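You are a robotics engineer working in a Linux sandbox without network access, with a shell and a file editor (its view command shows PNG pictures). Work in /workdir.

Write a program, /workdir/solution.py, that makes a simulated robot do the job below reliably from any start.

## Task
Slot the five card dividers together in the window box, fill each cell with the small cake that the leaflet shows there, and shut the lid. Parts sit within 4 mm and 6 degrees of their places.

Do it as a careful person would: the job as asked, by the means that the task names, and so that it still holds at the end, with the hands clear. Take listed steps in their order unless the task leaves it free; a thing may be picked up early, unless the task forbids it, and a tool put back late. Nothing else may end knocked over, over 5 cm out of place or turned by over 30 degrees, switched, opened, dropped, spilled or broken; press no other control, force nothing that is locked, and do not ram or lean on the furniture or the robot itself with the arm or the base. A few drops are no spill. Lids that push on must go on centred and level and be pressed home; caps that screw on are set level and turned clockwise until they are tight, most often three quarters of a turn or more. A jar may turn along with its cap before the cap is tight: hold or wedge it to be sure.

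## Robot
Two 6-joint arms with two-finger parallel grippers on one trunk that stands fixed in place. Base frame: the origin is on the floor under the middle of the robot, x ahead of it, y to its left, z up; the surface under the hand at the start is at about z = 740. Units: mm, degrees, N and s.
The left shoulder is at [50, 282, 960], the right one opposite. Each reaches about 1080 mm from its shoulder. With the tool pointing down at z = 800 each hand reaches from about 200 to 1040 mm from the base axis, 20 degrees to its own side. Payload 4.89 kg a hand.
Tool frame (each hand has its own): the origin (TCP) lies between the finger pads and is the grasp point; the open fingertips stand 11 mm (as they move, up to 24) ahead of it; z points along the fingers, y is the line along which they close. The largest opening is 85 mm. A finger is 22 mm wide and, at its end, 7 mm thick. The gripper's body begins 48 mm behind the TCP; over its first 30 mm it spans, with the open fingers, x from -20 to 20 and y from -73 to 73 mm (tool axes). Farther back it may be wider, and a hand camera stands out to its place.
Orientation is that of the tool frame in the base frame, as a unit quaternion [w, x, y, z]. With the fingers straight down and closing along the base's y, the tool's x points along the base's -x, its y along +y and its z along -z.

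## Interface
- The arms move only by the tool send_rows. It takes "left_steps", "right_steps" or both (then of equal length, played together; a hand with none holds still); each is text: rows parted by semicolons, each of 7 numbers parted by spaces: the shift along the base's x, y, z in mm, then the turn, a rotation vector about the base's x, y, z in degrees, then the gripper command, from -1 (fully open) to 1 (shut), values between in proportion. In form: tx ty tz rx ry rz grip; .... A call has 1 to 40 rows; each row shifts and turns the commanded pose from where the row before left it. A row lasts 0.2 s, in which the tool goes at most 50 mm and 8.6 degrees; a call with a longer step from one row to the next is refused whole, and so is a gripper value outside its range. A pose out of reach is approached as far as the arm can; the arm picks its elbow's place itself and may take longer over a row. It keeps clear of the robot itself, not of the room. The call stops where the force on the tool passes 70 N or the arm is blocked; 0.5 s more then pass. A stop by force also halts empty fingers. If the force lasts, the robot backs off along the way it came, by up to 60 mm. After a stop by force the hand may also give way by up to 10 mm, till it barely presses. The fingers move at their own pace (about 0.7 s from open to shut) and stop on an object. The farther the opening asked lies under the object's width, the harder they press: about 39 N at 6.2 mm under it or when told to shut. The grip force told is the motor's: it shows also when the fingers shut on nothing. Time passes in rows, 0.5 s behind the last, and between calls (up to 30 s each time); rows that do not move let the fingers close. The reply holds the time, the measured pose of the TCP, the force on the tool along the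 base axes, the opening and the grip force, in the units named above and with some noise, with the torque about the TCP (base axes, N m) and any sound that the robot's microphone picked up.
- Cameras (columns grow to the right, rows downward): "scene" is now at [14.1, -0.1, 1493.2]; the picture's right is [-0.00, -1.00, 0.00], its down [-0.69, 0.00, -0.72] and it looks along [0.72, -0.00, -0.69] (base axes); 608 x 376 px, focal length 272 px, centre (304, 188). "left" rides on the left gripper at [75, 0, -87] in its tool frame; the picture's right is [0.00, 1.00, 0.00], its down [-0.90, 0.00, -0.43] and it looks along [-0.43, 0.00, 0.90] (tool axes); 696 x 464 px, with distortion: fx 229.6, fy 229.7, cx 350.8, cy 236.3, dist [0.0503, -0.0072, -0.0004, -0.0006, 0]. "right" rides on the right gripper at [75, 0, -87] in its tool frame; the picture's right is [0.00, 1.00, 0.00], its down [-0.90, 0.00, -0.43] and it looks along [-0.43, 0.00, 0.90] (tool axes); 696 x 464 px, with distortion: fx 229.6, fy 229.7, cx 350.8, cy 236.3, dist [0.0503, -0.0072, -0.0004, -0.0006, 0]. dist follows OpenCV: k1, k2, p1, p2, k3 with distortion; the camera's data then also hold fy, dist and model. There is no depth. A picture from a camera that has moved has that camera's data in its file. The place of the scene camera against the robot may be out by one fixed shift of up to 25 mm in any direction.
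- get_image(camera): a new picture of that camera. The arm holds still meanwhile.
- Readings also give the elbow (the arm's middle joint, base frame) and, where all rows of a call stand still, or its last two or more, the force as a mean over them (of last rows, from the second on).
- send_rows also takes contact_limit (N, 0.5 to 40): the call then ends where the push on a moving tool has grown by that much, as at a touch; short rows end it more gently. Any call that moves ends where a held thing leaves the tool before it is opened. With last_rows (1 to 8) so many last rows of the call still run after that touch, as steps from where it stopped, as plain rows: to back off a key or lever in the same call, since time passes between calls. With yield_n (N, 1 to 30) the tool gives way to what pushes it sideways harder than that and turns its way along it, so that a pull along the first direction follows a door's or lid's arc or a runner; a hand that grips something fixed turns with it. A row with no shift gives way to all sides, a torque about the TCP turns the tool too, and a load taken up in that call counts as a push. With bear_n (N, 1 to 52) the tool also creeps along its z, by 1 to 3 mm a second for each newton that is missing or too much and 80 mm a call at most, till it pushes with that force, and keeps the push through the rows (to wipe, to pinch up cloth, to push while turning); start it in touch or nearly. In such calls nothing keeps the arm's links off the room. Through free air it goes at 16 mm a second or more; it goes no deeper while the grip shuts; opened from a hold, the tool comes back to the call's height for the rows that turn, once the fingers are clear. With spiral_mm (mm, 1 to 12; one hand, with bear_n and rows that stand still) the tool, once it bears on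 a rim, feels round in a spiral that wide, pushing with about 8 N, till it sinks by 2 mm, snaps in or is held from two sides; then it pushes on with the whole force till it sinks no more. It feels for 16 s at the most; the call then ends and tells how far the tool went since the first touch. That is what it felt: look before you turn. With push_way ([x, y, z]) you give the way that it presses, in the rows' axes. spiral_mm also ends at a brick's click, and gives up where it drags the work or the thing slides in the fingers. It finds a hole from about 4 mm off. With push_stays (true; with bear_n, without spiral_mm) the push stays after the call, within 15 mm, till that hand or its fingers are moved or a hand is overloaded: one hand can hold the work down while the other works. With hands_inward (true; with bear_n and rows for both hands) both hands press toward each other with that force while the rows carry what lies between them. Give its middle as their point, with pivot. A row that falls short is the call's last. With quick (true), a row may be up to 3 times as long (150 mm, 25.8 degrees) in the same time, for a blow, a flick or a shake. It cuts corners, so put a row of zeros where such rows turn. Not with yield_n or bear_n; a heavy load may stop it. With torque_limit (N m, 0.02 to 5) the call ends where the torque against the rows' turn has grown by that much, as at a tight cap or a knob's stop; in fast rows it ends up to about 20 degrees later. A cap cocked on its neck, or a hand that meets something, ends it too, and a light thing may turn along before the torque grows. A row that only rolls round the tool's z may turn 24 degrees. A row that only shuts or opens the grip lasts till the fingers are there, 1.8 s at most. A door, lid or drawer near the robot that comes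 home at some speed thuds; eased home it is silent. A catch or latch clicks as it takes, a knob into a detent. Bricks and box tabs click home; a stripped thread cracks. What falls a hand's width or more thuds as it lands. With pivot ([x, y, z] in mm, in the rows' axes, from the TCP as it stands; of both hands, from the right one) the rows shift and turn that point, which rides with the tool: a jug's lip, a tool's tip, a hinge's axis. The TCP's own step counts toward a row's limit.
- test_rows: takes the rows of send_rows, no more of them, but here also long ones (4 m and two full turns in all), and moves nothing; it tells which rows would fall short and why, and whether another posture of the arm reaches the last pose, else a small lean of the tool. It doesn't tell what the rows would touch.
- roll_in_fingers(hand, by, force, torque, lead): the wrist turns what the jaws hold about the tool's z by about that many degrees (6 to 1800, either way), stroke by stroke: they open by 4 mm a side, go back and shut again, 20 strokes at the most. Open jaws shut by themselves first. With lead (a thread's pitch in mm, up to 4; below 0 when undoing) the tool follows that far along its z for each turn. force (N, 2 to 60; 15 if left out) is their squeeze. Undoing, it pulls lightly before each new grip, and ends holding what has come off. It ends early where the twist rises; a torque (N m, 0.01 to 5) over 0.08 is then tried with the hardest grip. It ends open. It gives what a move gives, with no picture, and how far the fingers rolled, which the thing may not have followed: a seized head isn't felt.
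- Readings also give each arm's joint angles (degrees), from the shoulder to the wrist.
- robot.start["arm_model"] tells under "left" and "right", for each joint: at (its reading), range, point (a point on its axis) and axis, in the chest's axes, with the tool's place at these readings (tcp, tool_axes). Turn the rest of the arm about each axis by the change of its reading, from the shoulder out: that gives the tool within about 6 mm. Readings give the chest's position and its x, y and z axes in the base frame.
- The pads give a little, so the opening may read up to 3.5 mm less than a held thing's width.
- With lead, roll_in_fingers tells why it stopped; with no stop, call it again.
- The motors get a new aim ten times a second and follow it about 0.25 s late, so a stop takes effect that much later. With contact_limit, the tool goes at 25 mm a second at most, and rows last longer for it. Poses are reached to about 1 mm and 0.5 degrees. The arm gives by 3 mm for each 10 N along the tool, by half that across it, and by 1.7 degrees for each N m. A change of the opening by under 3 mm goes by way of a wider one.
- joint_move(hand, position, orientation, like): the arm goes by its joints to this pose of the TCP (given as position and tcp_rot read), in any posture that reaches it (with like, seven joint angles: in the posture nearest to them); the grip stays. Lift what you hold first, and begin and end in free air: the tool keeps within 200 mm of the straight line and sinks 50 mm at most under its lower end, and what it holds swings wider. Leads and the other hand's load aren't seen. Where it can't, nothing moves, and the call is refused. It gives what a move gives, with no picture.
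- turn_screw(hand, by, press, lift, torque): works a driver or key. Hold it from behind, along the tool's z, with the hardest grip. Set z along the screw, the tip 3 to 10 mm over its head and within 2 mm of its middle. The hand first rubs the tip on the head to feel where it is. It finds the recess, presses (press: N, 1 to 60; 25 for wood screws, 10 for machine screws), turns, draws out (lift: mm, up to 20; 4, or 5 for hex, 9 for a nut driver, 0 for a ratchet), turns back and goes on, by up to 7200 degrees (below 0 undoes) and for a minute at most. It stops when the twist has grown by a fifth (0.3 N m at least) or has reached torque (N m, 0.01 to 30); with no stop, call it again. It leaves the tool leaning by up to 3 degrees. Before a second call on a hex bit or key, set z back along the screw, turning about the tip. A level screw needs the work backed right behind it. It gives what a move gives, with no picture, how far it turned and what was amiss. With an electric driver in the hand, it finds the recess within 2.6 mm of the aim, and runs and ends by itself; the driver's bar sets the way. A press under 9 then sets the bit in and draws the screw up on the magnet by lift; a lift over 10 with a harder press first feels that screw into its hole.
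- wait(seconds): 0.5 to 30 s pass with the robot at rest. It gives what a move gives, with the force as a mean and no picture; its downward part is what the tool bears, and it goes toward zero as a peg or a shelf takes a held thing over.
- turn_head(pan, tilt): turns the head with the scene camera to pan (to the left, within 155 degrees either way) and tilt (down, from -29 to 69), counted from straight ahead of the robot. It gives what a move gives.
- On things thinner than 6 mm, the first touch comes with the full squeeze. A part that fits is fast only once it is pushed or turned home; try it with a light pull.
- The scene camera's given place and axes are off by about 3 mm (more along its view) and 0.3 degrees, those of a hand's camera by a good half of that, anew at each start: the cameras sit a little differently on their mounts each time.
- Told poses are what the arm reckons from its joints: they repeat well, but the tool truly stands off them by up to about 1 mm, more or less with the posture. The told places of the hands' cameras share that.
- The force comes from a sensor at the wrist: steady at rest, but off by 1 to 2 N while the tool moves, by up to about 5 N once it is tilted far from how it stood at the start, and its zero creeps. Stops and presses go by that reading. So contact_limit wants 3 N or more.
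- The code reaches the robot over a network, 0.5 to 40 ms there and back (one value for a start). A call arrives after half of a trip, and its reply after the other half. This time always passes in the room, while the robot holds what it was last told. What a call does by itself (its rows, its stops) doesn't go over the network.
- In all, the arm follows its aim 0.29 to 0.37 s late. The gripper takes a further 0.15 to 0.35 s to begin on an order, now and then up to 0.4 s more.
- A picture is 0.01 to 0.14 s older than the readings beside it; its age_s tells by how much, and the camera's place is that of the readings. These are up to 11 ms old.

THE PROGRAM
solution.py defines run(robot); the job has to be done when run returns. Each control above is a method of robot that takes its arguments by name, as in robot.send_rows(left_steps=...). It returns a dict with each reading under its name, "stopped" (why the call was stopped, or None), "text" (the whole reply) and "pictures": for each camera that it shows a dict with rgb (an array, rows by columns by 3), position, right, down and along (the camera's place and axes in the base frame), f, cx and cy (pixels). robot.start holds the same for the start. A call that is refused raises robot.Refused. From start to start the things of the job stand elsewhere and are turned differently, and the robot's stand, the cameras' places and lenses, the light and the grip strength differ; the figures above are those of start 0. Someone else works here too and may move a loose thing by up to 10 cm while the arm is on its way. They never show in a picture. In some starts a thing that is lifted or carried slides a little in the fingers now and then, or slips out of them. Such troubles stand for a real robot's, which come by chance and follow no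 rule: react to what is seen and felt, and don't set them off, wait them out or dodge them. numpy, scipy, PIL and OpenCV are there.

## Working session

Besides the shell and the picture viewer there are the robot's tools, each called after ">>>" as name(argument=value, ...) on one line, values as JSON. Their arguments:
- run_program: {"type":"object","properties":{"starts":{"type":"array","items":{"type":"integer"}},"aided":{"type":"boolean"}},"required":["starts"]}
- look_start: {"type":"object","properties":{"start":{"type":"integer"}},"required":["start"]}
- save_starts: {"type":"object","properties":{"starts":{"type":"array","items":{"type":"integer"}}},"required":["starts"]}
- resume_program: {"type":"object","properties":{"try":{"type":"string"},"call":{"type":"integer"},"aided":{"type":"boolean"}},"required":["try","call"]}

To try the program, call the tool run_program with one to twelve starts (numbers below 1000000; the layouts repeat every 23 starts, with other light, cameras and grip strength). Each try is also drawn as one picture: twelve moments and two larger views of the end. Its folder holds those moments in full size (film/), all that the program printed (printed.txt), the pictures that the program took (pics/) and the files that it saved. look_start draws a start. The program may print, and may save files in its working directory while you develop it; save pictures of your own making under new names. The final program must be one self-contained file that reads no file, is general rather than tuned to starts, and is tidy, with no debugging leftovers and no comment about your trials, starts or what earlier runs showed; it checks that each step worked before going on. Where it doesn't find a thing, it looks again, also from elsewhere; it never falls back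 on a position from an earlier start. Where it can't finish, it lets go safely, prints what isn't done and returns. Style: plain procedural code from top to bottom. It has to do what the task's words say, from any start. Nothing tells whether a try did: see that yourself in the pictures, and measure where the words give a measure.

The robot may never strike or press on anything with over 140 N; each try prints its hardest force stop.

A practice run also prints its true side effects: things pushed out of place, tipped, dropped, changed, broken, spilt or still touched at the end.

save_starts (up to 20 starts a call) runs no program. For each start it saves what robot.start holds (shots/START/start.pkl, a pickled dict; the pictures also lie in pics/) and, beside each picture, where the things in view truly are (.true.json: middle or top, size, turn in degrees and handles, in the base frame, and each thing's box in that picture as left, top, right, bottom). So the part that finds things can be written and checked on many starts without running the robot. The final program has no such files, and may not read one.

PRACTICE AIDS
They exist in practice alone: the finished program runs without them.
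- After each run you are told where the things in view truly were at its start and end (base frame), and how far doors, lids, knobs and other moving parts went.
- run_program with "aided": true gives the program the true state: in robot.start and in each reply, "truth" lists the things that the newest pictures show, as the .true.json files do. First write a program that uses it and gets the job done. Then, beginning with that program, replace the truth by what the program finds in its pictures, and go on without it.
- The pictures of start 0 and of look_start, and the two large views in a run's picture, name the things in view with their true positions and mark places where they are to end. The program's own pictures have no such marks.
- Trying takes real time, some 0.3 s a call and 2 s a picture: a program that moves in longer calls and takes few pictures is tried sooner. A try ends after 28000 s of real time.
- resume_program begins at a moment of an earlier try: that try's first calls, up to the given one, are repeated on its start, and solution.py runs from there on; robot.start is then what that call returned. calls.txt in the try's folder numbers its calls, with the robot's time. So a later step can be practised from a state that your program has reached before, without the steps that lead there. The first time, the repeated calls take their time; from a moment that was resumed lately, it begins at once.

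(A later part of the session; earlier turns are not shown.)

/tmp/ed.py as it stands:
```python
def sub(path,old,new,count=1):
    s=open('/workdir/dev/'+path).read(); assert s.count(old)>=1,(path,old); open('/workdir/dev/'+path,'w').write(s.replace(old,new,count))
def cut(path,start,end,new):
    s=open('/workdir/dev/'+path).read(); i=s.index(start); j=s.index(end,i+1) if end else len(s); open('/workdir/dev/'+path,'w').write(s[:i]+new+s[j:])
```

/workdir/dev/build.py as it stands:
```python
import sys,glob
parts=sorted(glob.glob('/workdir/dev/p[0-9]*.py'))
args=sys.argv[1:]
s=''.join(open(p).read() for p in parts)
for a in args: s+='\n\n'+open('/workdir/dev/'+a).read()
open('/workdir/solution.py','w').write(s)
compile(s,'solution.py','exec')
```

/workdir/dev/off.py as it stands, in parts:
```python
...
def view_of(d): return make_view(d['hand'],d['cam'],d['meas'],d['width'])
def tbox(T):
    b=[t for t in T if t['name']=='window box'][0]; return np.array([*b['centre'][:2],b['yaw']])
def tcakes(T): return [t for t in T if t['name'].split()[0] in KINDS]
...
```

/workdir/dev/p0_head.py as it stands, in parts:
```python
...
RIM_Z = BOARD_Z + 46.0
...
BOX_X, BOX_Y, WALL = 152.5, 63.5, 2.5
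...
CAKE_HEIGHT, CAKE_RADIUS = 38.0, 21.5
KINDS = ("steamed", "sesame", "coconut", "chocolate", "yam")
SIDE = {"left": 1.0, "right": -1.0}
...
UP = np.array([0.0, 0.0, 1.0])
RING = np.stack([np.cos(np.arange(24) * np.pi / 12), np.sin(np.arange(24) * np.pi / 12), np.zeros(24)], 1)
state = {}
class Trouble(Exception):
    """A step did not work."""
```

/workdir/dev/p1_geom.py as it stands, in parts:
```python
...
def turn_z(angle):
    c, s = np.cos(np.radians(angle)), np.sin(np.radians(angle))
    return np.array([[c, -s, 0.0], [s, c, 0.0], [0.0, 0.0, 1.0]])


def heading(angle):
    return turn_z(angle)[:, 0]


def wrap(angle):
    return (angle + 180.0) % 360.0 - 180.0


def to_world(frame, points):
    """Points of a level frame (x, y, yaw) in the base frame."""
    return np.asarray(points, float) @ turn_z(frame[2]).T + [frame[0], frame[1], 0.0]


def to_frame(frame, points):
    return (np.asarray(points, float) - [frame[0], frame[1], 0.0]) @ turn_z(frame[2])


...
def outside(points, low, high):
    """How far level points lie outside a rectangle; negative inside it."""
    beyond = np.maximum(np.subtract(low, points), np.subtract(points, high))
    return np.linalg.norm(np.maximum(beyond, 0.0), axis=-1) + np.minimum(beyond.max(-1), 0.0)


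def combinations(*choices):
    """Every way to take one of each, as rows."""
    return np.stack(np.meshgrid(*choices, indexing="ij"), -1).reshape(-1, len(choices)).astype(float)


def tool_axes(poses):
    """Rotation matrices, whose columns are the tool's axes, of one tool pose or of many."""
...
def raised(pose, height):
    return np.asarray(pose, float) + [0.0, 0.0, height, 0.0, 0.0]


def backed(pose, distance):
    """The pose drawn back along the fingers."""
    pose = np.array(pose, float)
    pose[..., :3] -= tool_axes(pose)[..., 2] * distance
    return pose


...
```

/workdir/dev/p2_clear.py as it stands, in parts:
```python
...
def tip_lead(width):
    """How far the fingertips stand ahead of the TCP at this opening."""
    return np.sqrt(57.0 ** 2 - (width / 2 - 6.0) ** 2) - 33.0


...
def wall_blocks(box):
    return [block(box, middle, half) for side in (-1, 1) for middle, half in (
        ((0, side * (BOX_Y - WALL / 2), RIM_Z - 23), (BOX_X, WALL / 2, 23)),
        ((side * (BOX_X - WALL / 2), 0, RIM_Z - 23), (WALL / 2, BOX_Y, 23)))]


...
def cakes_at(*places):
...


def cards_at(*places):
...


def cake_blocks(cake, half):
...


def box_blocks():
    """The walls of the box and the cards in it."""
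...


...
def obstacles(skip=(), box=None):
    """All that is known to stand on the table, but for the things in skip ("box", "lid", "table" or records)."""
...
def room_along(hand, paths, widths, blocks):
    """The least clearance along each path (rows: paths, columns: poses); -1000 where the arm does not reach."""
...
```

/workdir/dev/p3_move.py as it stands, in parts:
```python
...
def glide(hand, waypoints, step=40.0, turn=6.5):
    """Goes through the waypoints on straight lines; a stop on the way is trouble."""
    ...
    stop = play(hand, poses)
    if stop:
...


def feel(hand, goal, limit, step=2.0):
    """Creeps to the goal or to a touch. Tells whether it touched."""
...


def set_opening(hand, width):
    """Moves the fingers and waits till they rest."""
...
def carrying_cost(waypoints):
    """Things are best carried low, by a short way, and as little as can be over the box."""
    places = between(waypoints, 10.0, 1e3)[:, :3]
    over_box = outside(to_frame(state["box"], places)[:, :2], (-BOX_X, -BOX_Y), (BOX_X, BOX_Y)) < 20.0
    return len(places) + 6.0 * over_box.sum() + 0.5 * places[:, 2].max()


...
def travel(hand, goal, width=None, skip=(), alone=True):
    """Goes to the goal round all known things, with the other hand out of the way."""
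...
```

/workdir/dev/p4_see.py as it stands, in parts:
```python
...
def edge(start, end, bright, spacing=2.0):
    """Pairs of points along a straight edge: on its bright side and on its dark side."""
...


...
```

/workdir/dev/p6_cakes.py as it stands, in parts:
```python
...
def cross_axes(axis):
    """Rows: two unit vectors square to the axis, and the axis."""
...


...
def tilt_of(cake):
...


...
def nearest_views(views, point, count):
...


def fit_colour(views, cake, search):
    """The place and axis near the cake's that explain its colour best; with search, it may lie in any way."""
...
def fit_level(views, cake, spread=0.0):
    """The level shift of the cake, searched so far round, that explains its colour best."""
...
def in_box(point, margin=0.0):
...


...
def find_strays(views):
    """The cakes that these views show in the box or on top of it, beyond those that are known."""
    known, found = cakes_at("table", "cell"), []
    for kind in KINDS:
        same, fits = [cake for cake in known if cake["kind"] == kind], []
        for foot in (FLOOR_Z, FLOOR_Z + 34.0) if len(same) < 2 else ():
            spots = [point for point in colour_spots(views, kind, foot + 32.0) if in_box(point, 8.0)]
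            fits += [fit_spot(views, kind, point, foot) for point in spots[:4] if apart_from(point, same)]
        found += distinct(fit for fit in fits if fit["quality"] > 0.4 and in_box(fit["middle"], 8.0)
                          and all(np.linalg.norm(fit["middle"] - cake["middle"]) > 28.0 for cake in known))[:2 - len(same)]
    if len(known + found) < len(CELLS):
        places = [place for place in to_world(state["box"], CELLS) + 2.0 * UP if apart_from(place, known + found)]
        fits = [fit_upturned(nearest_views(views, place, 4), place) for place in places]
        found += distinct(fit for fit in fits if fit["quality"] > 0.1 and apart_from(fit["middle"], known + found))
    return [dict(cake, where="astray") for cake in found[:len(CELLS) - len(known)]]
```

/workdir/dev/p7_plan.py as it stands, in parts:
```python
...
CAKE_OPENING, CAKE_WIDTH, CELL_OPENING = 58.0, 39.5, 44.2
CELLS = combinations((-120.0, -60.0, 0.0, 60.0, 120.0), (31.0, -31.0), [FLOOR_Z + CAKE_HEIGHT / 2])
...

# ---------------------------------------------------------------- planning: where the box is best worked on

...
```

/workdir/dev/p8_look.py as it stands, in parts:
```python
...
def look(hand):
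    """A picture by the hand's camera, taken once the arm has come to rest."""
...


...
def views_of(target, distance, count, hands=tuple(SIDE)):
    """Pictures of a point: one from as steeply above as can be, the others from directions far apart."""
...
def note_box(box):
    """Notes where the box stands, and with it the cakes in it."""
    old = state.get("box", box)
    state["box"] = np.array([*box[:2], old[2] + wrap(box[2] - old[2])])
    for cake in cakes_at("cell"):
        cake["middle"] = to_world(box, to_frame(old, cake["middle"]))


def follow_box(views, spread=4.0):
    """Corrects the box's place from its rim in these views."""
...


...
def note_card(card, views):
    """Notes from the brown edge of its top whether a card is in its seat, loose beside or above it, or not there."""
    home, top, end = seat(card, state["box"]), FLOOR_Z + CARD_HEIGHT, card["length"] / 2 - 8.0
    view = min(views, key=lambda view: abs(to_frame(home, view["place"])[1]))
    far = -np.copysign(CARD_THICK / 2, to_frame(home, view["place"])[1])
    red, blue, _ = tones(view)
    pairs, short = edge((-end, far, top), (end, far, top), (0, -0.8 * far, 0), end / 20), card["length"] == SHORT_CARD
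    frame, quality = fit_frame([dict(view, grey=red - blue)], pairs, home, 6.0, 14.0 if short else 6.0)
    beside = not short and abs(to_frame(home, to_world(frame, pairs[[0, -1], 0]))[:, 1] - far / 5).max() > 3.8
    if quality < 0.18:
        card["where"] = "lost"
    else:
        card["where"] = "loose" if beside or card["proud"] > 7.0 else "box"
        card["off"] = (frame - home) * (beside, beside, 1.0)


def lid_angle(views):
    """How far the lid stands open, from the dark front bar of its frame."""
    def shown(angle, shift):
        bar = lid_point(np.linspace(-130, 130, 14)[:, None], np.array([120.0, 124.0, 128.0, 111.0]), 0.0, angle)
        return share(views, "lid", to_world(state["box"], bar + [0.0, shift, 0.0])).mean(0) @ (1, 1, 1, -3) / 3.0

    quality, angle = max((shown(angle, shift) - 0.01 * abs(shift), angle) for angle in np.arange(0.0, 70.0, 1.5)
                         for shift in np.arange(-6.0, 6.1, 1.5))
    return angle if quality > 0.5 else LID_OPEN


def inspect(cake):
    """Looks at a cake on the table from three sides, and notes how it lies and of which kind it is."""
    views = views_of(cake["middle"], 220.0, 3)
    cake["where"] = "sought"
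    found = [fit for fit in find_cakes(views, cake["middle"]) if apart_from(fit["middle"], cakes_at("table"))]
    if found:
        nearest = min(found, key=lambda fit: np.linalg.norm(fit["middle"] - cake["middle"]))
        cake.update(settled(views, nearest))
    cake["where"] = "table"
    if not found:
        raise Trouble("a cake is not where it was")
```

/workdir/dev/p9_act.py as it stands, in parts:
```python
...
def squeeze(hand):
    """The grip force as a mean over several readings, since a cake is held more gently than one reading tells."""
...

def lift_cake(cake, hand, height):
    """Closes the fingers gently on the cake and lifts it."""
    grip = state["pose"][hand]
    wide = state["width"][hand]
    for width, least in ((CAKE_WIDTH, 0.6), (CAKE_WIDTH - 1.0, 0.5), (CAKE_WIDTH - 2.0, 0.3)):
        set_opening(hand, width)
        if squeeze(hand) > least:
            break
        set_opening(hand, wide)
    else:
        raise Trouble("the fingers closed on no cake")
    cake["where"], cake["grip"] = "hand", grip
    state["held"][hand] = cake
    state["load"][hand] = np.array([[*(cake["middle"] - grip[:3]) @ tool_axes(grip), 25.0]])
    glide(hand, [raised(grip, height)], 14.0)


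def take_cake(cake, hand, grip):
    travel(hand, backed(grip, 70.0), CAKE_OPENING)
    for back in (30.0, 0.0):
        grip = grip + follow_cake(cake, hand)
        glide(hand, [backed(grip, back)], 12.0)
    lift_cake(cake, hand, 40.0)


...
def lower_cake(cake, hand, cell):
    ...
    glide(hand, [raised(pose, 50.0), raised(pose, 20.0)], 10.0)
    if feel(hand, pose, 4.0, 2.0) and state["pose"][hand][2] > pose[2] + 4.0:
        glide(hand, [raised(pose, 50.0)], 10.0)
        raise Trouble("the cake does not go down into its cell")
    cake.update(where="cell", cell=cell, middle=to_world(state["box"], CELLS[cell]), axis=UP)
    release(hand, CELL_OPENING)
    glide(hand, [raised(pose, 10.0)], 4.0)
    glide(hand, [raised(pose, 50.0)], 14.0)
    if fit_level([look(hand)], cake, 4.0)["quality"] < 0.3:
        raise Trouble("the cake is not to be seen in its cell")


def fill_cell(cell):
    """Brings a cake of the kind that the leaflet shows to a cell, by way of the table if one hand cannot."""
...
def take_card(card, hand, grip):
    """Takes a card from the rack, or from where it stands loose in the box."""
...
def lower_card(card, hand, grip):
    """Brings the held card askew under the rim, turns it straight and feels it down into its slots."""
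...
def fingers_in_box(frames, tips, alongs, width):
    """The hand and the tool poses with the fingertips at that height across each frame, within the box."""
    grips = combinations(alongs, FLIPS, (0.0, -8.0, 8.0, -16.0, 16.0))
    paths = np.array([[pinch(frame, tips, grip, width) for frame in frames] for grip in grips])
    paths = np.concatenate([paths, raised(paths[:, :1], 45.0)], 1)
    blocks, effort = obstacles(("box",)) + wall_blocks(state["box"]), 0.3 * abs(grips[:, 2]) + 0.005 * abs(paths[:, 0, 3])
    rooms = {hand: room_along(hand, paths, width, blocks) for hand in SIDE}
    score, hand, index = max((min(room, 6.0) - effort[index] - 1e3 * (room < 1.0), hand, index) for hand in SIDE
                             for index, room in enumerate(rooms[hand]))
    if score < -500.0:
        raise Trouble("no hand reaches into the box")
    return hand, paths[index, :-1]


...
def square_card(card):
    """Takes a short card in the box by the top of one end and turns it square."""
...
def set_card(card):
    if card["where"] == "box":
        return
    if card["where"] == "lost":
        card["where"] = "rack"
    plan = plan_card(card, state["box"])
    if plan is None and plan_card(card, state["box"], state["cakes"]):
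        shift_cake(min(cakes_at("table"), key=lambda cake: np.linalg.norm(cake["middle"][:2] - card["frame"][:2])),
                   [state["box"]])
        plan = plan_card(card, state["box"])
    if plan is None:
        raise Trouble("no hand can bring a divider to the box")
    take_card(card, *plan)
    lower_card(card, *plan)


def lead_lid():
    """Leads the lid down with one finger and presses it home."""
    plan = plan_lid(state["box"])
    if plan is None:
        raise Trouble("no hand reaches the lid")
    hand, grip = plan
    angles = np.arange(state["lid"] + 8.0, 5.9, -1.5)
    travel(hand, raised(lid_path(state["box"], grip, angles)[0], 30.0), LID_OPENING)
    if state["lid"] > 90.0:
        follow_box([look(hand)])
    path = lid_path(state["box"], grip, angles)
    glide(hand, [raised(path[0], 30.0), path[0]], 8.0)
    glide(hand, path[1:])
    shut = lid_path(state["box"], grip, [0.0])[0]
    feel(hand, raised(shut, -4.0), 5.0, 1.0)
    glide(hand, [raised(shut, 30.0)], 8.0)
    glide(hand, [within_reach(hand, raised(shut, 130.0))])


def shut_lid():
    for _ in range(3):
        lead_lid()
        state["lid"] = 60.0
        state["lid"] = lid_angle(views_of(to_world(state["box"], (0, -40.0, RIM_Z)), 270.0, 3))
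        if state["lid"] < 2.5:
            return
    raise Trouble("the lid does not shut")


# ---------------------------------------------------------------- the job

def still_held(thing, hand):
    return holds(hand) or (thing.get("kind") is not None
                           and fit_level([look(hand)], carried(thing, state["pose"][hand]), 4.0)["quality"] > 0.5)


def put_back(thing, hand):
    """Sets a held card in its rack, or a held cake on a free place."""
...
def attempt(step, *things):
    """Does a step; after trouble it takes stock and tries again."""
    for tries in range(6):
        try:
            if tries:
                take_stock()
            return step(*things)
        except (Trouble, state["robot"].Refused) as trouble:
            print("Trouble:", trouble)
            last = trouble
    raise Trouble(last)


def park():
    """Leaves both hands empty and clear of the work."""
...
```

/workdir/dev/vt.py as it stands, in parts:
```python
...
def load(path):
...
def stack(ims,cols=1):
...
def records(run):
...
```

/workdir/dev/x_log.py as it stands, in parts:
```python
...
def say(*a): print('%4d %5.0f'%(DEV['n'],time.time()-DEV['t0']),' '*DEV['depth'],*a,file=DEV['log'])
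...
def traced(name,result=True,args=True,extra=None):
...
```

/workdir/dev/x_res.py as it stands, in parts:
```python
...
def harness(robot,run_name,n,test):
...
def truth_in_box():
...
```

```bash
cd /workdir; python3 - <<'E'
exec(open('/tmp/ed.py').read())
sub('p6_cakes.py','fit["quality"] > 0.1 and','fit["quality"] > 0.47 and')
E
cat > dev/e_cells.py <<'E'
exec(open('/workdir/dev/off.py').read())
import os
runs=sys.argv[1:] or [r for r in sorted(os.listdir('/workdir/runs')) if r[:3] in ('031','032')]
R=[]
for run in runs:
    D=[d for d in vt.records(run) if 'box_views' in d['tag']]
    for k in (0,len(D)//6-1):
        S=D[6*k:6*k+6]; state.clear(); state.update(pickle.loads(S[0]['state']))
        V=[view_of(d) for d in S]; T={(t['name'],tuple(t['centre'])):t for d in S for t in d['truth']}.values()
        follow_box(V[:3])
        for c in cards_at('box'): note_card(c,V[:3])
        TC=[t for t in tcakes(T) if in_box(np.array(t['centre']))]
        tb=tbox(T); tb[2]=state['box'][2]; out=[]
        for t in TC:
            p=to_frame(tb,t['centre']); cell=np.argmin(np.linalg.norm(CELLS-p,axis=1))
            c=dict(kind=t['name'].split()[0],middle=to_world(state['box'],CELLS[cell]),axis=UP,where='cell')
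            r=[]
            for n in (1,2,3):
                f=fit_level(nearest_views(V[:3],c['middle'],n),c,5.0); e=(to_frame(state['box'],f['middle'])-p)[:2]; r+=[f['quality'],*e]
            R.append((run,k,c['kind'],cell,t['tilt'],np.linalg.norm((p-CELLS[cell])[:2]),*r))
pickle.dump(R,open('/tmp/cells.pkl','wb'))
U=[r for r in R if r[4]<5]
for n in range(3):
    a=np.array([r[6+3*n:9+3*n] for r in U]); e=np.linalg.norm(a[:,1:],axis=1)
    print(n+1,len(a),'q pct',np.percentile(a[:,0],(0,3,10,50)),'e mean',a[:,1:].mean(0),'std',a[:,1:].std(0),'e pct',np.percentile(e,(50,90,97,100)))
for k in KINDS:
    a=np.array([r[12:15] for r in U if r[2]==k]); print(k,len(a),np.percentile(a[:,0],(0,10,50)),a[:,1:].mean(0),a[:,1:].std(0))
for r in U:
    if r[12]<0.55 or np.hypot(*r[13:15])>2.2: print(r[:5],np.array(r[5:]))
print('toppled',sorted((round(r[12],2),r[4],r[2][:3]) for r in R if r[4]>=5))
E
time python3 dev/e_cells.py
```

```text
1 113 q pct [0.5  0.55 0.6  0.85] e mean [-0.1   0.17] std [0.58 0.56] e pct [0.69 1.24 1.41 1.8 ]
2 113 q pct [0.64 0.67 0.7  0.85] e mean [-0.26  0.2 ] std [0.6  0.51] e pct [0.79 1.18 1.41 1.8 ]
3 113 q pct [0.66 0.69 0.72 0.85] e mean [-0.33  0.18] std [0.63 0.48] e pct [0.8  1.3  1.5  1.89]
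steamed 24 [0.68 0.7  0.73] [-0.73  0.09] [0.59 0.47]
sesame 27 [0.85 0.85 0.87] [-0.62  0.25] [0.51 0.53]
coconut 25 [0.66 0.69 0.73] [-0.26  0.19] [0.39 0.45]
chocolate 15 [0.85 0.85 0.87] [0.3  0.16] [0.55 0.47]
yam 22 [0.79 0.83 0.86] [-0.05  0.18] [0.6  0.47]
toppled [(np.float32(0.0), 136, 'ses'), (np.float32(0.09), 136, 'cho'), (np.float32(0.11), 76, 'coc'), (np.float32(0.13), 136, 'cho'), (np.float32(0.17), 76, 'coc'), (np.float32(0.19), 76, 'coc'), (np.float32(0.2), 78, 'coc'), (np.float32(0.22), 136, 'yam'), (np.float32(0.29), 95, 'ses'), (np.float32(0.29), 136, 'cho'), (np.float32(0.39), 76, 'yam'), (np.float32(0.44), 126, 'ses'), (np.float32(0.48), 76, 'yam'), (np.float32(0.49), 76, 'ste'), (np.float32(0.5), 76, 'ste'), (np.float32(0.5), 136, 'ste'), (np.float32(0.51), 78, 'ses'), (np.float32(0.51), 91, 'ste'), (np.float32(0.51), 93, 'cho'), (np.float32(0.52), 76, 'cho'), (np.float32(0.53), 76, 'ses'), (np.float32(0.54), 76, 'yam'), (np.float32(0.57), 95, 'ste'), (np.float32(0.63), 76, 'cho'), (np.float32(0.63), 76, 'cho'), (np.float32(0.67), 76, 'cho'), (np.float32(0.69), 76, 'cho'), (np.float32(0.69), 77, 'ses'), (np.float32(0.7), 76, 'cho')]
real	0m33.414s
user	0m32.767s
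sys	0m0.459s
```

```bash
cd /workdir; cat > dev/e_cells2.py <<'E'
exec(open('/workdir/dev/off.py').read())
import os
runs=sys.argv[1:] or [r for r in sorted(os.listdir('/workdir/runs')) if r[:3] in ('031','032')]
R=[]
for run in runs:
    D=[d for d in vt.records(run) if 'box_views' in d['tag']]
    for k in (len(D)//6-1,):
        S=D[6*k:6*k+6]; state.clear(); state.update(pickle.loads(S[0]['state']))
        V=[view_of(d) for d in S]; T={(t['name'],tuple(t['centre'])):t for d in S for t in d['truth']}.values()
        follow_box(V[:3])
        for c in cards_at('box'): note_card(c,V[:3])
        TC=[t for t in tcakes(T) if in_box(np.array(t['centre']))]
        tb=tbox(T); tb[2]=state['box'][2]; out=[]
        for t in TC:
            p=to_frame(tb,t['centre']); cell=np.argmin(np.linalg.norm(CELLS-p,axis=1))
            c=dict(kind=t['name'].split()[0],middle=to_world(state['box'],CELLS[cell]),axis=UP,where='cell')
            near=nearest_views(V[:3]+V[4:],c['middle'],4)
            f=fit_level(near,c,5.0); e=(to_frame(state['box'],f['middle'])-p)[:2]
            g=fit_colour(near,f,True)
            R.append((run,c['kind'],cell,t['tilt'],f['quality'],g['quality'],tilt_of(g),*e))
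U=[r for r in R if r[3]<5]; a=np.array([r[4:] for r in U])
print(len(a),'q',np.percentile(a[:,0],(0,10,50)),'gain',np.percentile(a[:,1]-a[:,0],(50,90,100)),'tilt',np.percentile(a[:,2],(50,90,100)),'e',a[:,3:].mean(0),a[:,3:].std(0),np.linalg.norm(a[:,3:],axis=1).max())
for r in sorted([r for r in R if r[3]>=5],key=lambda r:r[5]-r[4]): print(r[1][:3],r[3],'%.2f %.2f %.0f'%r[4:7],end=' | ')
E
time python3 dev/e_cells2.py
```

```text
63 q [0.67 0.71 0.8 ] gain [0.01 0.03 0.06] tilt [ 3.86 23.67 32.73] e [-0.13  0.12] [0.64 0.48] 1.8669247674320184
ste 91 0.57 0.64 86 | cho 76 0.74 0.83 78 | ses 136 0.02 0.17 114 | cho 76 0.68 0.86 79 | cho 76 0.55 0.73 78 | cho 136 0.33 0.55 54 | cho 76 0.67 0.88 78 | ste 136 0.38 0.60 138 | cho 76 0.62 0.84 80 | ste 95 0.50 0.75 93 | ses 77 0.64 0.89 79 | cho 76 0.46 0.71 79 | cho 93 0.54 0.83 94 | yam 76 0.55 0.85 78 | ses 126 0.26 0.57 121 | ses 76 0.55 0.86 80 | ste 76 0.49 0.82 71 | ste 76 0.48 0.81 71 | cho 136 0.08 0.41 135 | ses 78 0.46 0.84 78 | yam 76 0.44 0.83 82 | ses 95 0.41 0.81 99 | yam 76 0.48 0.88 80 | cho 136 0.21 0.66 134 | coc 76 0.19 0.71 74 | yam 136 0.25 0.85 133 | coc 78 0.22 0.85 77 | coc 76 0.19 0.85 75 | coc 76 0.15 0.84 74 | 
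real	0m44.556s
user	0m44.345s
sys	0m0.307s
```

```bash
cd /workdir; python3 - <<'E'
exec(open('/tmp/ed.py').read())
# ---- looking
sub('p8_look.py','''    for cake in cakes_at("cell"):
        cake["middle"] = to_world(box''','''    for cake in cakes_at("cell", "astray"):
        cake["middle"] = to_world(box''')
sub('p8_look.py','''    beside = not short and abs(to_frame(home, to_world(frame, pairs[[0, -1], 0]))[:, 1] - far / 5).max() > 3.8
    if quality < 0.18:
        card["where"] = "lost"
    else:
        card["where"] = "loose" if beside or card["proud"] > 7.0 else "box"
        card["off"] = (frame - home) * (beside, beside, 1.0)
''','''    beside = not short and abs(to_frame(home, to_world(frame, pairs[[0, -1], 0]))[:, 1] - far / 5).max() > 3.8
    if card["where"] != "box":
        card["where"] = "lost" if quality < 0.18 else "loose" if beside or card["proud"] > 7.0 else "box"
    loose = card["where"] == "loose" and beside
    card["off"] = (frame - home) * (loose, loose, loose or short) * (quality >= 0.18)


def nearest_cell(cake):
    return int(np.argmin(np.linalg.norm(to_world(state["box"], CELLS) - cake["middle"], axis=1)))


def off_centre(cake):
    """The level way from a cake in the box to the middle of the nearest cell."""
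    return (to_world(state["box"], CELLS[nearest_cell(cake)]) - cake["middle"]) * (1.0, 1.0, 0.0)


def note_standing(cake, views):
    """Notes just where a cake stands in its cell, or that it stands there no more."""
    near = nearest_views(views, cake["middle"], 4)
    upright = fit_level(near, cake, 5.0)
    toppled = fit_colour(near, upright, True)
    cake["middle"] = upright["middle"]
    if upright["quality"] < 0.3 or (tilt_of(toppled) > 45.0 and toppled["quality"] > upright["quality"] + 0.05):
        cake["where"] = "lost"


def note_stray(cake, views):
    """Notes a cake found in the box: as in its place if it stands upright in a finished cell of its kind."""
    state["cakes"].append(cake)
    if tilt_of(cake) < 45.0 and cake["middle"][2] < CELLS[0, 2] + 10.0:
        cake.update(middle=np.append(cake["middle"][:2], CELLS[0, 2]), axis=UP)
        cake.update(fit_level(nearest_views(views, cake["middle"], 4), cake, 3.0), cell=nearest_cell(cake))
        if len(cards_at("box")) == len(state["cards"]) and state["kinds"][cake["cell"]] == cake["kind"]:
            cake["where"] = "cell"


def look_into_box():
    """Notes how the cards and the cakes lie in the box."""
    views = [views_of(to_world(state["box"], (x, 0.0, RIM_Z - 12.0)), 190.0, 1)[0] for x in (-90.0, 0.0, 90.0)]
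    follow_box(views)
    for card in cards_at("box", "loose", "lost"):
        note_card(card, views)
    views += views_of(to_world(state["box"], (0.0, 0.0, RIM_Z - 12.0)), 230.0, 3)[1:]
    for cake in cakes_at("cell"):
        note_standing(cake, views)
    state["cakes"] = cakes_at("table", "cell")
    for cake in find_strays(views):
        note_stray(cake, views)
''')
# ---- planning
sub('p7_plan.py','''# ---------------------------------------------------------------- planning: where the box''','''def surface(cake):
    """Points on the surface of a cake, counted from its middle."""
    heights = np.linspace(0.0, CAKE_HEIGHT, 20)[:, None, None]
    radii = np.interp(heights, (0.0, 18.0, 26.0, CAKE_HEIGHT), (17.0, CAKE_RADIUS, CAKE_RADIUS, 10.0))
    return ((heights - CAKE_HEIGHT / 2) * cake["axis"] + radii * (RING @ cross_axes(cake["axis"]))).reshape(-1, 3)


def plan_fetch(cake):
    """The hand, the pose, the opening and the cake's width for gripping a cake that lies in the box; or None."""
    ways, poses, widths = combinations(np.arange(-210.0, 211.0, 15.0), (0.0, 7.0, 14.0), np.arange(1.0, 11.5, 1.5)), [], []
    for yaw, pitch, rise in ways:
        x, y, z = to_frame((0.0, 0.0, yaw), surface(cake)).T
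        pinched = y[(abs(x) < 11.0) & (z > rise)]
        widths.append(np.ptp(pinched))
        tips = cake["middle"] + UP * rise + heading(yaw + 90.0) * (pinched.min() + pinched.max()) / 2
        poses.append(backed([*tips, yaw, pitch], tip_lead(widths[-1] - 3.0)))
    poses, widths = np.array(poses), np.array(widths)
    others = [other for other in cakes_at("cell", "astray") if other is not cake]
    blocks = obstacles(("box", cake, *others)) + box_blocks() + [part for other in others for part in cake_blocks(other, 14.0)]
    askew = abs(np.sin(np.radians(2.0 * ways[:, 0]) - 2.0 * np.arctan2(cake["axis"][1], cake["axis"][0])))
    effort = 0.5 * ways[:, 2] + 0.05 * ways[:, 1] + 0.003 * abs(ways[:, 0]) + 2.0 * askew * np.hypot(*cake["axis"][:2])
    paths, best = np.stack([poses, poses, raised(poses, 15.0), raised(poses, 50.0)], 1), (-1e3, None)
    for hand in SIDE:
        for wide in (44.0, 47.0, 50.0, 54.0):
            room = room_along(hand, paths, (wide, CAKE_WIDTH - 3.0, wide, wide), blocks)
            scores = np.minimum(room, 2.0) + 0.6 * np.minimum(wide - widths, 8.0) - effort
            scores[(room < 0.1) | (wide < widths + 3.0)] = -1e3
            if scores.max() > best[0]:
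                best = (scores.max(), (hand, poses[scores.argmax()], wide, widths[scores.argmax()]))
    return best[1]


# ---------------------------------------------------------------- planning: where the box''')
# ---- acting
cut('p9_act.py','def lift_cake','def take_cake','''def lift_cake(cake, hand, widths):
    """Closes the fingers to one width after the other till they gently hold the cake, and lifts it."""
    grip = state["pose"][hand]
    wide = state["width"][hand]
    for width, least in zip(widths, np.linspace(0.6, 0.3, len(widths))):
        set_opening(hand, width)
        if squeeze(hand) > least:
            break
        set_opening(hand, wide)
    else:
        raise Trouble("the fingers closed on no cake")
    cake["where"], cake["grip"] = "hand", grip
    state["held"][hand] = cake
    state["load"][hand] = np.array([[*(cake["middle"] - grip[:3]) @ tool_axes(grip), 25.0]])
    glide(hand, [raised(grip, 40.0)], 14.0)


''')
sub('p9_act.py','lift_cake(cake, hand, 40.0)','lift_cake(cake, hand, CAKE_WIDTH - np.arange(3.0))')
sub('p9_act.py','''    if fit_level([look(hand)], cake, 4.0)["quality"] < 0.3:
        raise''','''    if fit_level([look(hand)], cake, 4.0)["quality"] < 0.08:
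        raise''')
sub('p9_act.py','''    blocks, effort = obstacles(("box",)) + wall_blocks(state["box"]), 0.3 * abs(grips[:, 2]) + 0.005 * abs(paths[:, 0, 3])
''','''    blocks = obstacles(("box", *cakes_at("astray"))) + wall_blocks(state["box"])
    effort = 0.3 * abs(grips[:, 2]) + 0.005 * abs(paths[:, 0, 3])
''')
sub('p9_act.py','''    take_card(card, *plan)
    lower_card(card, *plan)

''','''    take_card(card, *plan)
    lower_card(card, *plan)
    if abs(card["off"][2]) > 3.5:
        square_card(card)


# ---------------------------------------------------------------- setting the box right, and the lid

def centre_cake(cake):
    """Draws a cake to the middle of its cell with the shut fingers resting lightly on its top."""
    way, points = off_centre(cake), surface(cake)
    way *= 1.0 + 2.0 / max(np.linalg.norm(way), 2.0)
    top = cake["middle"][2] + points[np.hypot(*points[:, :2].T) < 12.0, 2].max(initial=CAKE_HEIGHT / 2)
    frames = [(*place[:2], state["box"][2]) for place in (cake["middle"], cake["middle"] + way)]
    hand, (start, goal) = fingers_in_box(frames, top - 2.5, (0.0,), 0.0)
    travel(hand, raised(start, 45.0), 0.0)
    glide(hand, [raised(start, 12.0)], 12.0)
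    feel(hand, start, 3.5, 1.5)
    goal[2] = state["pose"][hand][2]
    glide(hand, [goal], 1.0)
    glide(hand, [raised(goal, 8.0)], 2.0)
    glide(hand, [raised(goal, 45.0)], 12.0)


def fetch_stray(cake):
    """Takes a cake that lies amiss out of the box, or first draws it to where the fingers get round it."""
    plan = plan_fetch(cake)
    if plan is None:
        centre_cake(cake)
        return
    hand, grip, wide, width = plan
    noted = cake["middle"]
    travel(hand, raised(grip, 50.0), wide, (cake,))
    follow_box([look(hand)])
    grip[:3] += cake["middle"] - noted
    glide(hand, [raised(grip, 50.0), raised(grip, 20.0)], 10.0)
    feel(hand, grip, 4.0, 1.5)
    lift_cake(cake, hand, np.arange(max(width - 3.5, CAKE_WIDTH), width - 10.0, -1.5))
    put_back(cake, hand)


def tidy_box():
    """Takes strays out of the box, turns the cards square and centres the cakes, till a look shows nothing amiss."""
    slack = 0.0
    for _ in range(10):
        look_into_box()
        askew = [card for card in cards_at("box") if abs(card["off"][2]) > 3.0 + slack]
        aside = [cake for cake in cakes_at("cell") if np.linalg.norm(off_centre(cake)) > 2.3 + slack]
        if cakes_at("astray"):
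            fetch_stray(max(cakes_at("astray"), key=lambda cake: cake["middle"][2]))
            continue
        if not askew and not aside:
            return
        for card in askew:
            square_card(card)
        for cake in aside:
            centre_cake(cake)
        slack = min(slack + 0.3, 1.2)
    raise Trouble("things in the box do not stay in their places")


def finish_box():
    """Makes sure that each cell has its cake and that all sits right."""
    for cell in range(len(CELLS)):
        fill_cell(cell)
    tidy_box()
    if len({cake["cell"] for cake in cakes_at("cell")}) < len(CELLS):
        raise Trouble("a cell is without its cake")

''')
sub('p9_act.py','for tries in range(6):','for tries in range(8):')
sub('p3_move.py','''    over_box = outside(to_frame(state["box"], places)[:, :2], (-BOX_X, -BOX_Y), (BOX_X, BOX_Y)) < 20.0
    return len(places) + 6.0 * over_box.sum() + 0.5 * places[:, 2].max()''','''    over_box = outside(to_frame(state["box"], places)[:, :2], (-BOX_X, -BOX_Y), (BOX_X, BOX_Y)) < 20.0
    near_edge = np.clip((state["board"][0] - 110.0 - places[:, 0]) / 50.0, 0.0, 3.0)
    return len(places) + 6.0 * over_box.sum() + 6.0 * near_edge.sum() + 0.5 * places[:, 2].max()''')
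sub('p3_move.py','and as little as can be over the box."""','and as little as can be over the box or the table\'s edge."""')
E
grep -n -B12 -A3 "thud" runs/032_start149/log.txt | cut -c1-230 | head -60
```

```text
28-  74   106   = inspect None <coconut [743.6  95.7 771. ] t0 q0.77 table>TRUE(cocon [744.  96. 771.] yaw-117 t0)
29-  74   107   = plan_shift [left, [746.7  95.7 791.1   0.   -9. ], [723.7 255.  791.1   0.   -9. ]] 
30-  74   107   take_cake <coconut [743.6  95.7 771. ] t0 q0.77 table> left [746.7  95.7 791.1   0.   -9. ]
31-  77   111    = follow_cake [-0.  -0.1  0.   0.   0. ] <coconut [743.6  95.6 771. ] t0 q0.77 table>TRUE(cocon [744.  96. 771.] yaw-117 t0)
32-  80   113    = follow_cake [-0.1  0.   0.   0.   0. ] <coconut [743.5  95.6 771. ] t0 q0.77 table>TRUE(cocon [744.  96. 771.] yaw-117 t0)
33-  86   122    = lift_cake None w 40.0 g 0.8
34-  86   122   put_cake <coconut [743.5  95.6 771. ] t0 q0.77 hand> left [723.7 255.  791.1   0.   -9. ]
35-  87   124    rows left [729.9 214.  860.1] F [ 0.2 -1.2 -0.4] w 39.2 g 0.1 STOP stopped in row 8 (left hand): the held thing left the tool; the commanded pose is now the measured one
36-  87   124  PRINT Trouble:
37-  87   124  PRINT the left hand was stopped: stopped in row 8 (left hand): the held thing left the tool; the commanded pose is now the measured one
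38-  87   124  take_stock
39-  87   124   free_hand left
40:  88   125    rows left [730.2 212.2 860.1] F [-0.2 -0.1 -0.2] w 39.2 g 0.0  heard: thud
41-  92   128    fit_level <coconut [726.7 214.  840. ] t0 q0.00 hand> moved [0. 0. 0.] inbox [ -92.2 -179.3  840. ] 
42-  93   129   free_hand right
43-  94   130   look_round
```

```bash
cd /workdir; cat > dev/e_fetch.py <<'E'
exec(open('/workdir/dev/off.py').read())
import os
runs=sys.argv[1:] or [r for r in sorted(os.listdir('/workdir/runs')) if r[:3] in ('031','032')]
for run in runs:
    D=[d for d in vt.records(run) if 'box_views' in d['tag']]
    S=D[-6:]; state.clear(); state.update(pickle.loads(S[0]['state']))
    V=[view_of(d) for d in S]; T={(t['name'],tuple(t['centre'])):t for d in S for t in d['truth']}.values()
    it=iter([V[:1],V[1:2],V[2:3],V[3:]]); views_of=lambda *a: next(it)
    t0=time.time(); look_into_box(); print(run,S[-1]['n'],'%.0fs'%(time.time()-t0),[round(c['off'][2]) for c in state['cards']],len(cakes_at('cell')),len(cakes_at('table')))
    for c in cakes_at('astray'):
        t0=time.time(); p=plan_fetch(c); l=to_frame(state['box'],c['middle'])
        print('   ',c['kind'],'t%.0f'%tilt_of(c),'cell',nearest_cell(c),'off',(l-CELLS[nearest_cell(c)]).round(0),'%.1fs'%(time.time()-t0),None if p is None else '%s yaw %.0f axis %.0f pitch %.0f tips %.1f wide %.0f w %.1f'%(p[0],wrap(p[1][3]-state['box'][2]),wrap(np.degrees(np.arctan2(*c['axis'][1::-1]))-state['box'][2]),p[1][4],p[1][2]-tip_lead(p[3]-3),p[2],p[3]))
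E
time python3 dev/e_fetch.py
```

```text
031_start141 572 7s [0, 0, 0, -10, -5] 7 0
    steamed t84 cell 0 off [ -8. -12.   2.] 0.5s left yaw 173 axis -87 pitch 0 tips 784.2 wide 50 w 41.0
    chocolate t80 cell 7 off [ -6. -10.   3.] 1.2s left yaw 83 axis 167 pitch 0 tips 783.4 wide 50 w 41.0
    chocolate t78 cell 6 off [ 8. -3.  3.] 1.2s left yaw 83 axis -91 pitch 0 tips 784.8 wide 47 w 37.9
031_start142 450 4s [0, 0, 12, 4, -12] 6 3
    chocolate t135 cell 6 off [10.  8.  3.] 0.9s left yaw 84 axis -12 pitch 0 tips 783.6 wide 44 w 25.9
032_start147 622 6s [0, 0, -3, 2, -12] 6 0
    coconut t74 cell 5 off [ 7. -7.  2.] 0.9s None
    chocolate t80 cell 6 off [12.  8.  3.] 0.7s right yaw 95 axis 179 pitch 0 tips 783.9 wide 44 w 40.5
    chocolate t95 cell 7 off [-8. -9.  2.] 1.0s left yaw 110 axis -180 pitch 0 tips 785.9 wide 44 w 40.0
    yam t136 cell 9 off [-16.  -9.   2.] 1.0s left yaw 110 axis -180 pitch 0 tips 784.2 wide 50 w 41.5
032_start149 538 3s [0, 0, -1, 0, 1] 5 4
032_start151 554 6s [0, 1, -12, -7, 7] 7 0
    steamed t71 cell 1 off [ 3. -1.  3.] 1.0s left yaw -54 axis -85 pitch 0 tips 783.1 wide 47 w 38.6
    chocolate t78 cell 7 off [-9.  2.  2.] 1.1s left yaw -129 axis 82 pitch 7 tips 782.8 wide 54 w 41.3
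    None t137 cell 2 off [16.  8.  2.] 0.9s left yaw 96 axis 82 pitch 0 tips 785.5 wide 44 w 38.2
032_start157 606 5s [0, 8, -8, -8, 0] 7 0
    steamed t70 cell 1 off [8. 6. 3.] 1.6s left yaw 78 axis -93 pitch 0 tips 784.5 wide 47 w 38.9
    sesame t99 cell 2 off [6. 9. 1.] 1.0s left yaw 78 axis 173 pitch 0 tips 782.0 wide 50 w 36.5
    chocolate t136 cell 7 off [5. 8. 2.] 1.4s left yaw 18 axis 115 pitch 0 tips 784.1 wide 44 w 23.7
032_start159 665 7s [0, -13, -3, 6, -1] 6 0
    sesame t80 cell 3 off [-13.   1.   4.] 1.4s left yaw -51 axis -95 pitch 0 tips 783.0 wide 54 w 43.2
    coconut t75 cell 5 off [8. 8. 3.] 1.7s left yaw -81 axis -167 pitch 0 tips 785.3 wide 50 w 40.3
    yam t78 cell 9 off [ 6. -8.  5.] 0.4s None
    None t135 cell 7 off [ 6. -5.  2.] 0.8s right yaw -111 axis -11 pitch 0 tips 784.0 wide 44 w 26.6
032_start160 683 7s [0, 0, -12, -11, 9] 6 0
    sesame t79 cell 2 off [12. -9.  3.] 1.6s left yaw 79 axis 164 pitch 0 tips 785.4 wide 50 w 40.2
    coconut t78 cell 4 off [12. -9.  3.] 1.3s left yaw 169 axis 168 pitch 0 tips 785.0 wide 50 w 39.8
    chocolate t79 cell 6 off [-2. -8.  4.] 1.2s right yaw -161 axis 100 pitch 0 tips 784.9 wide 50 w 41.6
    yam t84 cell 8 off [-12.   1.   4.] 0.7s right yaw 64 axis -16 pitch 0 tips 784.9 wide 50 w 41.1
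032_start163 567 7s [0, -6, 8, 12, 13] 6 0
    steamed t93 cell 0 off [-3. 10.  4.] 0.3s None
    sesame t78 cell 3 off [-9. -7.  4.] 1.0s left yaw 90 axis 96 pitch 0 tips 784.4 wide 47 w 37.8
    coconut t77 cell 5 off [-1. -7.  2.] 1.2s left yaw 105 axis 9 pitch 0 tips 784.3 wide 50 w 40.7
    chocolate t77 cell 7 off [13.  9.  1.] 1.3s left yaw 15 axis -165 pitch 0 tips 784.7 wide 47 w 37.3
032_start164 533 5s [0, 11, 11, 0, -1] 7 0
    steamed t136 cell 1 off [ 15. -10.   3.] 0.7s left yaw 103 axis 15 pitch 0 tips 780.4 wide 44 w 23.0
    sesame t119 cell 3 off [16.  7.  4.] 1.3s left yaw 28 axis 35 pitch 0 tips 784.7 wide 47 w 39.5
    yam t79 cell 9 off [-6.  4.  4.] 1.7s left yaw 118 axis -83 pitch 0 tips 784.9 wide 47 w 39.0
real	1m42.746s
user	1m41.120s
sys	0m0.519s
```

```bash
cd /workdir; python3 - <<'E'
exec(open('/tmp/ed.py').read())
cut('p7_plan.py','def surface(cake):','# ---------------------------------------------------------------- planning: where the box','''def surface(cake):
    """Points on the surface of a cake, counted from its middle."""
    heights = np.linspace(0.0, CAKE_HEIGHT, 39)[:, None, None]
    radii = np.interp(heights, (0.0, 18.0, 26.0, CAKE_HEIGHT), (17.0, CAKE_RADIUS, CAKE_RADIUS, 10.0))
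    ring = np.vstack([RING @ turn_z(angle) for angle in (0.0, 5.0, 10.0)]) @ cross_axes(cake["axis"])
    return ((heights - CAKE_HEIGHT / 2) * cake["axis"] + radii * ring).reshape(-1, 3)


def top_pinch(cake, points, yaw, rise):
    """For fingertips that come so near the height of a cake's middle: their place, its width there, and its taper."""
    x, y, z = to_frame((0.0, 0.0, yaw), points).T
    middle = np.clip(x[z > rise].mean(), -8.0, 8.0)
    low, high = (y[(abs(x - middle) < 11.0) & (z > level)] for level in (rise, rise + 3.0))
    tips = cake["middle"] + to_world((0.0, 0.0, yaw), (middle, (low.min() + low.max()) / 2, rise))
    return *tips, np.ptp(low), (np.ptp(low) - np.ptp(high)) / 6.0


def plan_fetch(cake):
    """The hand, the pose, the opening and the cake's width for gripping a cake that lies in the box; or None."""
    yaws, pitches, rises = combinations(np.arange(-210.0, 211.0, 15.0), (0.0, 7.0, 14.0), np.arange(1.0, 11.5, 1.0)).T
    points = surface(cake)
    *tips, widths, tapers = np.transpose([top_pinch(cake, points, *way) for way in zip(yaws, rises)])
    poses = backed(np.column_stack([*tips, yaws, pitches]), tip_lead(CAKE_WIDTH - 3.0))
    paths = np.stack([poses, poses, raised(poses, 15.0), raised(poses, 50.0)], 1)
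    others = [other for other in cakes_at("cell", "astray") if other is not cake]
    blocks = obstacles(("box", cake, *others)) + box_blocks()
    blocks += [part for other in others for part in cake_blocks(other, 14.0)]
    x, y, _ = cake["axis"]
    askew = abs(np.sin(2.0 * (np.radians(yaws) - np.arctan2(y, x)))) * np.hypot(x, y)
    effort, best = 6.0 * tapers + 2.0 * askew + 0.3 * rises + 0.05 * pitches + 0.003 * abs(yaws), (-1e3, None)
    for hand in SIDE:
        for wide in (44.0, 47.0, 50.0, 54.0):
            room = room_along(hand, paths, (wide, CAKE_WIDTH - 3.0, wide, wide), blocks)
            scores = np.minimum(room, 2.0) + 0.6 * np.minimum(wide - widths, 8.0) - effort
            scores[(room < 0.1) | (wide < widths + 3.0) | (tapers > 0.9)] = -1e3
            if scores.max() > best[0]:
                best = (scores.max(), (hand, poses[scores.argmax()], wide, widths[scores.argmax()]))
    return best[1]


''')
E
sed -i 's/p\[1\]\[2\]-tip_lead(p\[3\]-3)/p[1][2]-tip_lead(36.5)/' dev/e_fetch.py
time python3 dev/e_fetch.py
```

```text
031_start141 572 7s [0, 0, 0, -10, -5] 7 0
    steamed t84 cell 0 off [ -8. -12.   2.] 0.7s left yaw -172 axis -87 pitch 0 tips 783.7 wide 47 w 40.0
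    chocolate t80 cell 7 off [ -6. -10.   3.] 1.7s left yaw 83 axis 167 pitch 0 tips 783.4 wide 50 w 41.0
    chocolate t78 cell 6 off [ 8. -3.  3.] 1.8s left yaw 83 axis -91 pitch 0 tips 785.3 wide 50 w 39.4
031_start142 450 4s [0, 0, 12, 4, -12] 6 3
    chocolate t135 cell 6 off [10.  8.  3.] 1.5s left yaw 84 axis -12 pitch 0 tips 783.6 wide 44 w 26.0
032_start147 622 6s [0, 0, -3, 2, -12] 6 0
    coconut t74 cell 5 off [ 7. -7.  2.] 1.4s None
    chocolate t80 cell 6 off [12.  8.  3.] 1.1s right yaw 95 axis 179 pitch 0 tips 784.9 wide 44 w 40.6
    chocolate t95 cell 7 off [-8. -9.  2.] 1.4s right yaw -100 axis -180 pitch 14 tips 786.3 wide 44 w 37.4
    yam t136 cell 9 off [-16.  -9.   2.] 1.7s left yaw 110 axis -180 pitch 7 tips 782.6 wide 50 w 44.0
032_start149 538 3s [0, 0, -1, 0, 1] 5 4
032_start151 554 6s [0, 1, -12, -7, 7] 7 0
    steamed t71 cell 1 off [ 3. -1.  3.] 1.6s left yaw 51 axis -85 pitch 0 tips 783.1 wide 50 w 41.9
    chocolate t78 cell 7 off [-9.  2.  2.] 1.5s left yaw 126 axis 82 pitch 7 tips 782.8 wide 54 w 42.3
    None t137 cell 2 off [16.  8.  2.] 1.3s left yaw 111 axis 82 pitch 14 tips 784.8 wide 50 w 41.0
032_start157 606 5s [0, 8, -8, -8, 0] 7 0
    steamed t70 cell 1 off [8. 6. 3.] 2.4s left yaw -87 axis -93 pitch 0 tips 783.0 wide 50 w 41.2
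    sesame t99 cell 2 off [6. 9. 1.] 1.5s left yaw 78 axis 173 pitch 0 tips 783.0 wide 50 w 36.5
    chocolate t136 cell 7 off [5. 8. 2.] 2.2s left yaw -72 axis 115 pitch 0 tips 784.6 wide 47 w 38.4
032_start159 665 6s [0, -13, -3, 6, -1] 6 0
    sesame t80 cell 3 off [-13.   1.   4.] 2.3s right yaw 129 axis -95 pitch 14 tips 779.8 wide 54 w 45.3
    coconut t75 cell 5 off [8. 8. 3.] 2.6s left yaw -81 axis -167 pitch 0 tips 784.8 wide 50 w 40.7
    yam t78 cell 9 off [ 6. -8.  5.] 0.6s None
    None t135 cell 7 off [ 6. -5.  2.] 1.1s right yaw -111 axis -11 pitch 0 tips 783.5 wide 44 w 27.5
032_start160 683 6s [0, 0, -12, -11, 9] 6 0
    sesame t79 cell 2 off [12. -9.  3.] 2.4s left yaw 79 axis 164 pitch 0 tips 784.9 wide 50 w 40.6
    coconut t78 cell 4 off [12. -9.  3.] 1.9s left yaw 169 axis 168 pitch 0 tips 784.5 wide 50 w 39.9
    chocolate t79 cell 6 off [-2. -8.  4.] 1.7s right yaw -161 axis 100 pitch 0 tips 784.9 wide 50 w 41.8
    yam t84 cell 8 off [-12.   1.   4.] 1.0s right yaw 64 axis -16 pitch 0 tips 784.9 wide 50 w 41.4
032_start163 567 6s [0, -6, 8, 12, 13] 6 0
    steamed t93 cell 0 off [-3. 10.  4.] 0.4s None
    sesame t78 cell 3 off [-9. -7.  4.] 1.6s left yaw 90 axis 96 pitch 0 tips 784.4 wide 50 w 40.9
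    coconut t77 cell 5 off [-1. -7.  2.] 1.7s left yaw 105 axis 9 pitch 0 tips 784.8 wide 50 w 40.8
    chocolate t77 cell 7 off [13.  9.  1.] 1.8s left yaw -165 axis -165 pitch 0 tips 783.7 wide 50 w 39.0
032_start164 533 5s [0, 11, 11, 0, -1] 7 0
    steamed t136 cell 1 off [ 15. -10.   3.] 1.1s left yaw 103 axis 15 pitch 0 tips 781.4 wide 44 w 24.3
    sesame t119 cell 3 off [16.  7.  4.] 1.9s left yaw -47 axis 35 pitch 14 tips 786.0 wide 44 w 30.9
    yam t79 cell 9 off [-6.  4.  4.] 2.7s left yaw 118 axis -83 pitch 0 tips 784.9 wide 50 w 40.8
real	1m53.349s
user	1m53.087s
sys	0m0.329s
```

```bash
cd /workdir; python3 - <<'E'
exec(open('/tmp/ed.py').read())
sub('p7_plan.py','''def plan_fetch(cake):
    """The hand, the pose, the opening and the cake's width for gripping a cake that lies in the box; or None."""''','''def plan_fetch(cake, taper):
    """The hand, the pose, the opening and the width for gripping a cake in the box where it tapers no more; or None."""''')
sub('p7_plan.py','(tapers > 0.9)','(tapers > taper)')
sub('p9_act.py','''    plan = plan_fetch(cake)
''','''    plan = plan_fetch(cake, 0.7 if np.linalg.norm(off_centre(cake)) > 4.0 else 2.0)
''')
E
cat > dev/x_t4.py <<'E'
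import os
def rel(tag):
    box,T=truth_in_box(); out=[]
    for t in T:
        p=to_frame(box,t['centre']); k=t['name'].split()[0]
        if k in KINDS and abs(p[0])<160 and abs(p[1])<70:
            i=np.argmin(np.linalg.norm(CELLS-p,axis=1)); out.append('%s%d(%.0f,%.0f,%.0f t%d)'%(k[:3],i,*(p-CELLS[i]),t['tilt']))
        elif k=='short': out.append('sh%.0f(y%.0f t%d)'%(p[0],(t['yaw']-box[2])%180-90,t['tilt']))
    say(tag,*out)
_lib=look_into_box
def look_into_box():
    _lib(); rel('TRUTH')
    say('SEEN ',*['%s%d(%.0f,%.0f,%.0f t%d%s)'%((c['kind'] or '???')[:3],nearest_cell(c),*(to_frame(state['box'],c['middle'])-CELLS[nearest_cell(c)]),tilt_of(c),'' if c['where']=='cell' else ' '+c['where']) for c in cakes_at('cell','astray')],*['%.0f'%c['off'][2] for c in state['cards']])
traced('plan_fetch',True,False)
def test(robot):
    state['cakes']=cakes_at('table','cell')
    try:
        attempt(tidy_box); attempt(finish_box); attempt(shut_lid)
    except Trouble as t: print('Given up',t)
    park()
def run(robot):
    start=os.getcwd().split('start')[-1].split('_')[0].split('/')[0]
    name=[r for r in os.listdir('/workdir/runs') if r[:3] in ('031','032') and r.endswith('start'+start)][0]
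    n=[d['n'] for d in pickle.load(open('/workdir/runs/%s/data.pkl'%name,'rb')) if 'box_views' in d['tag']][-1]
    harness(robot,name,n,test)
E
python3 dev/build.py x_log.py x_res.py x_t4.py
```

```text
(no output)
```

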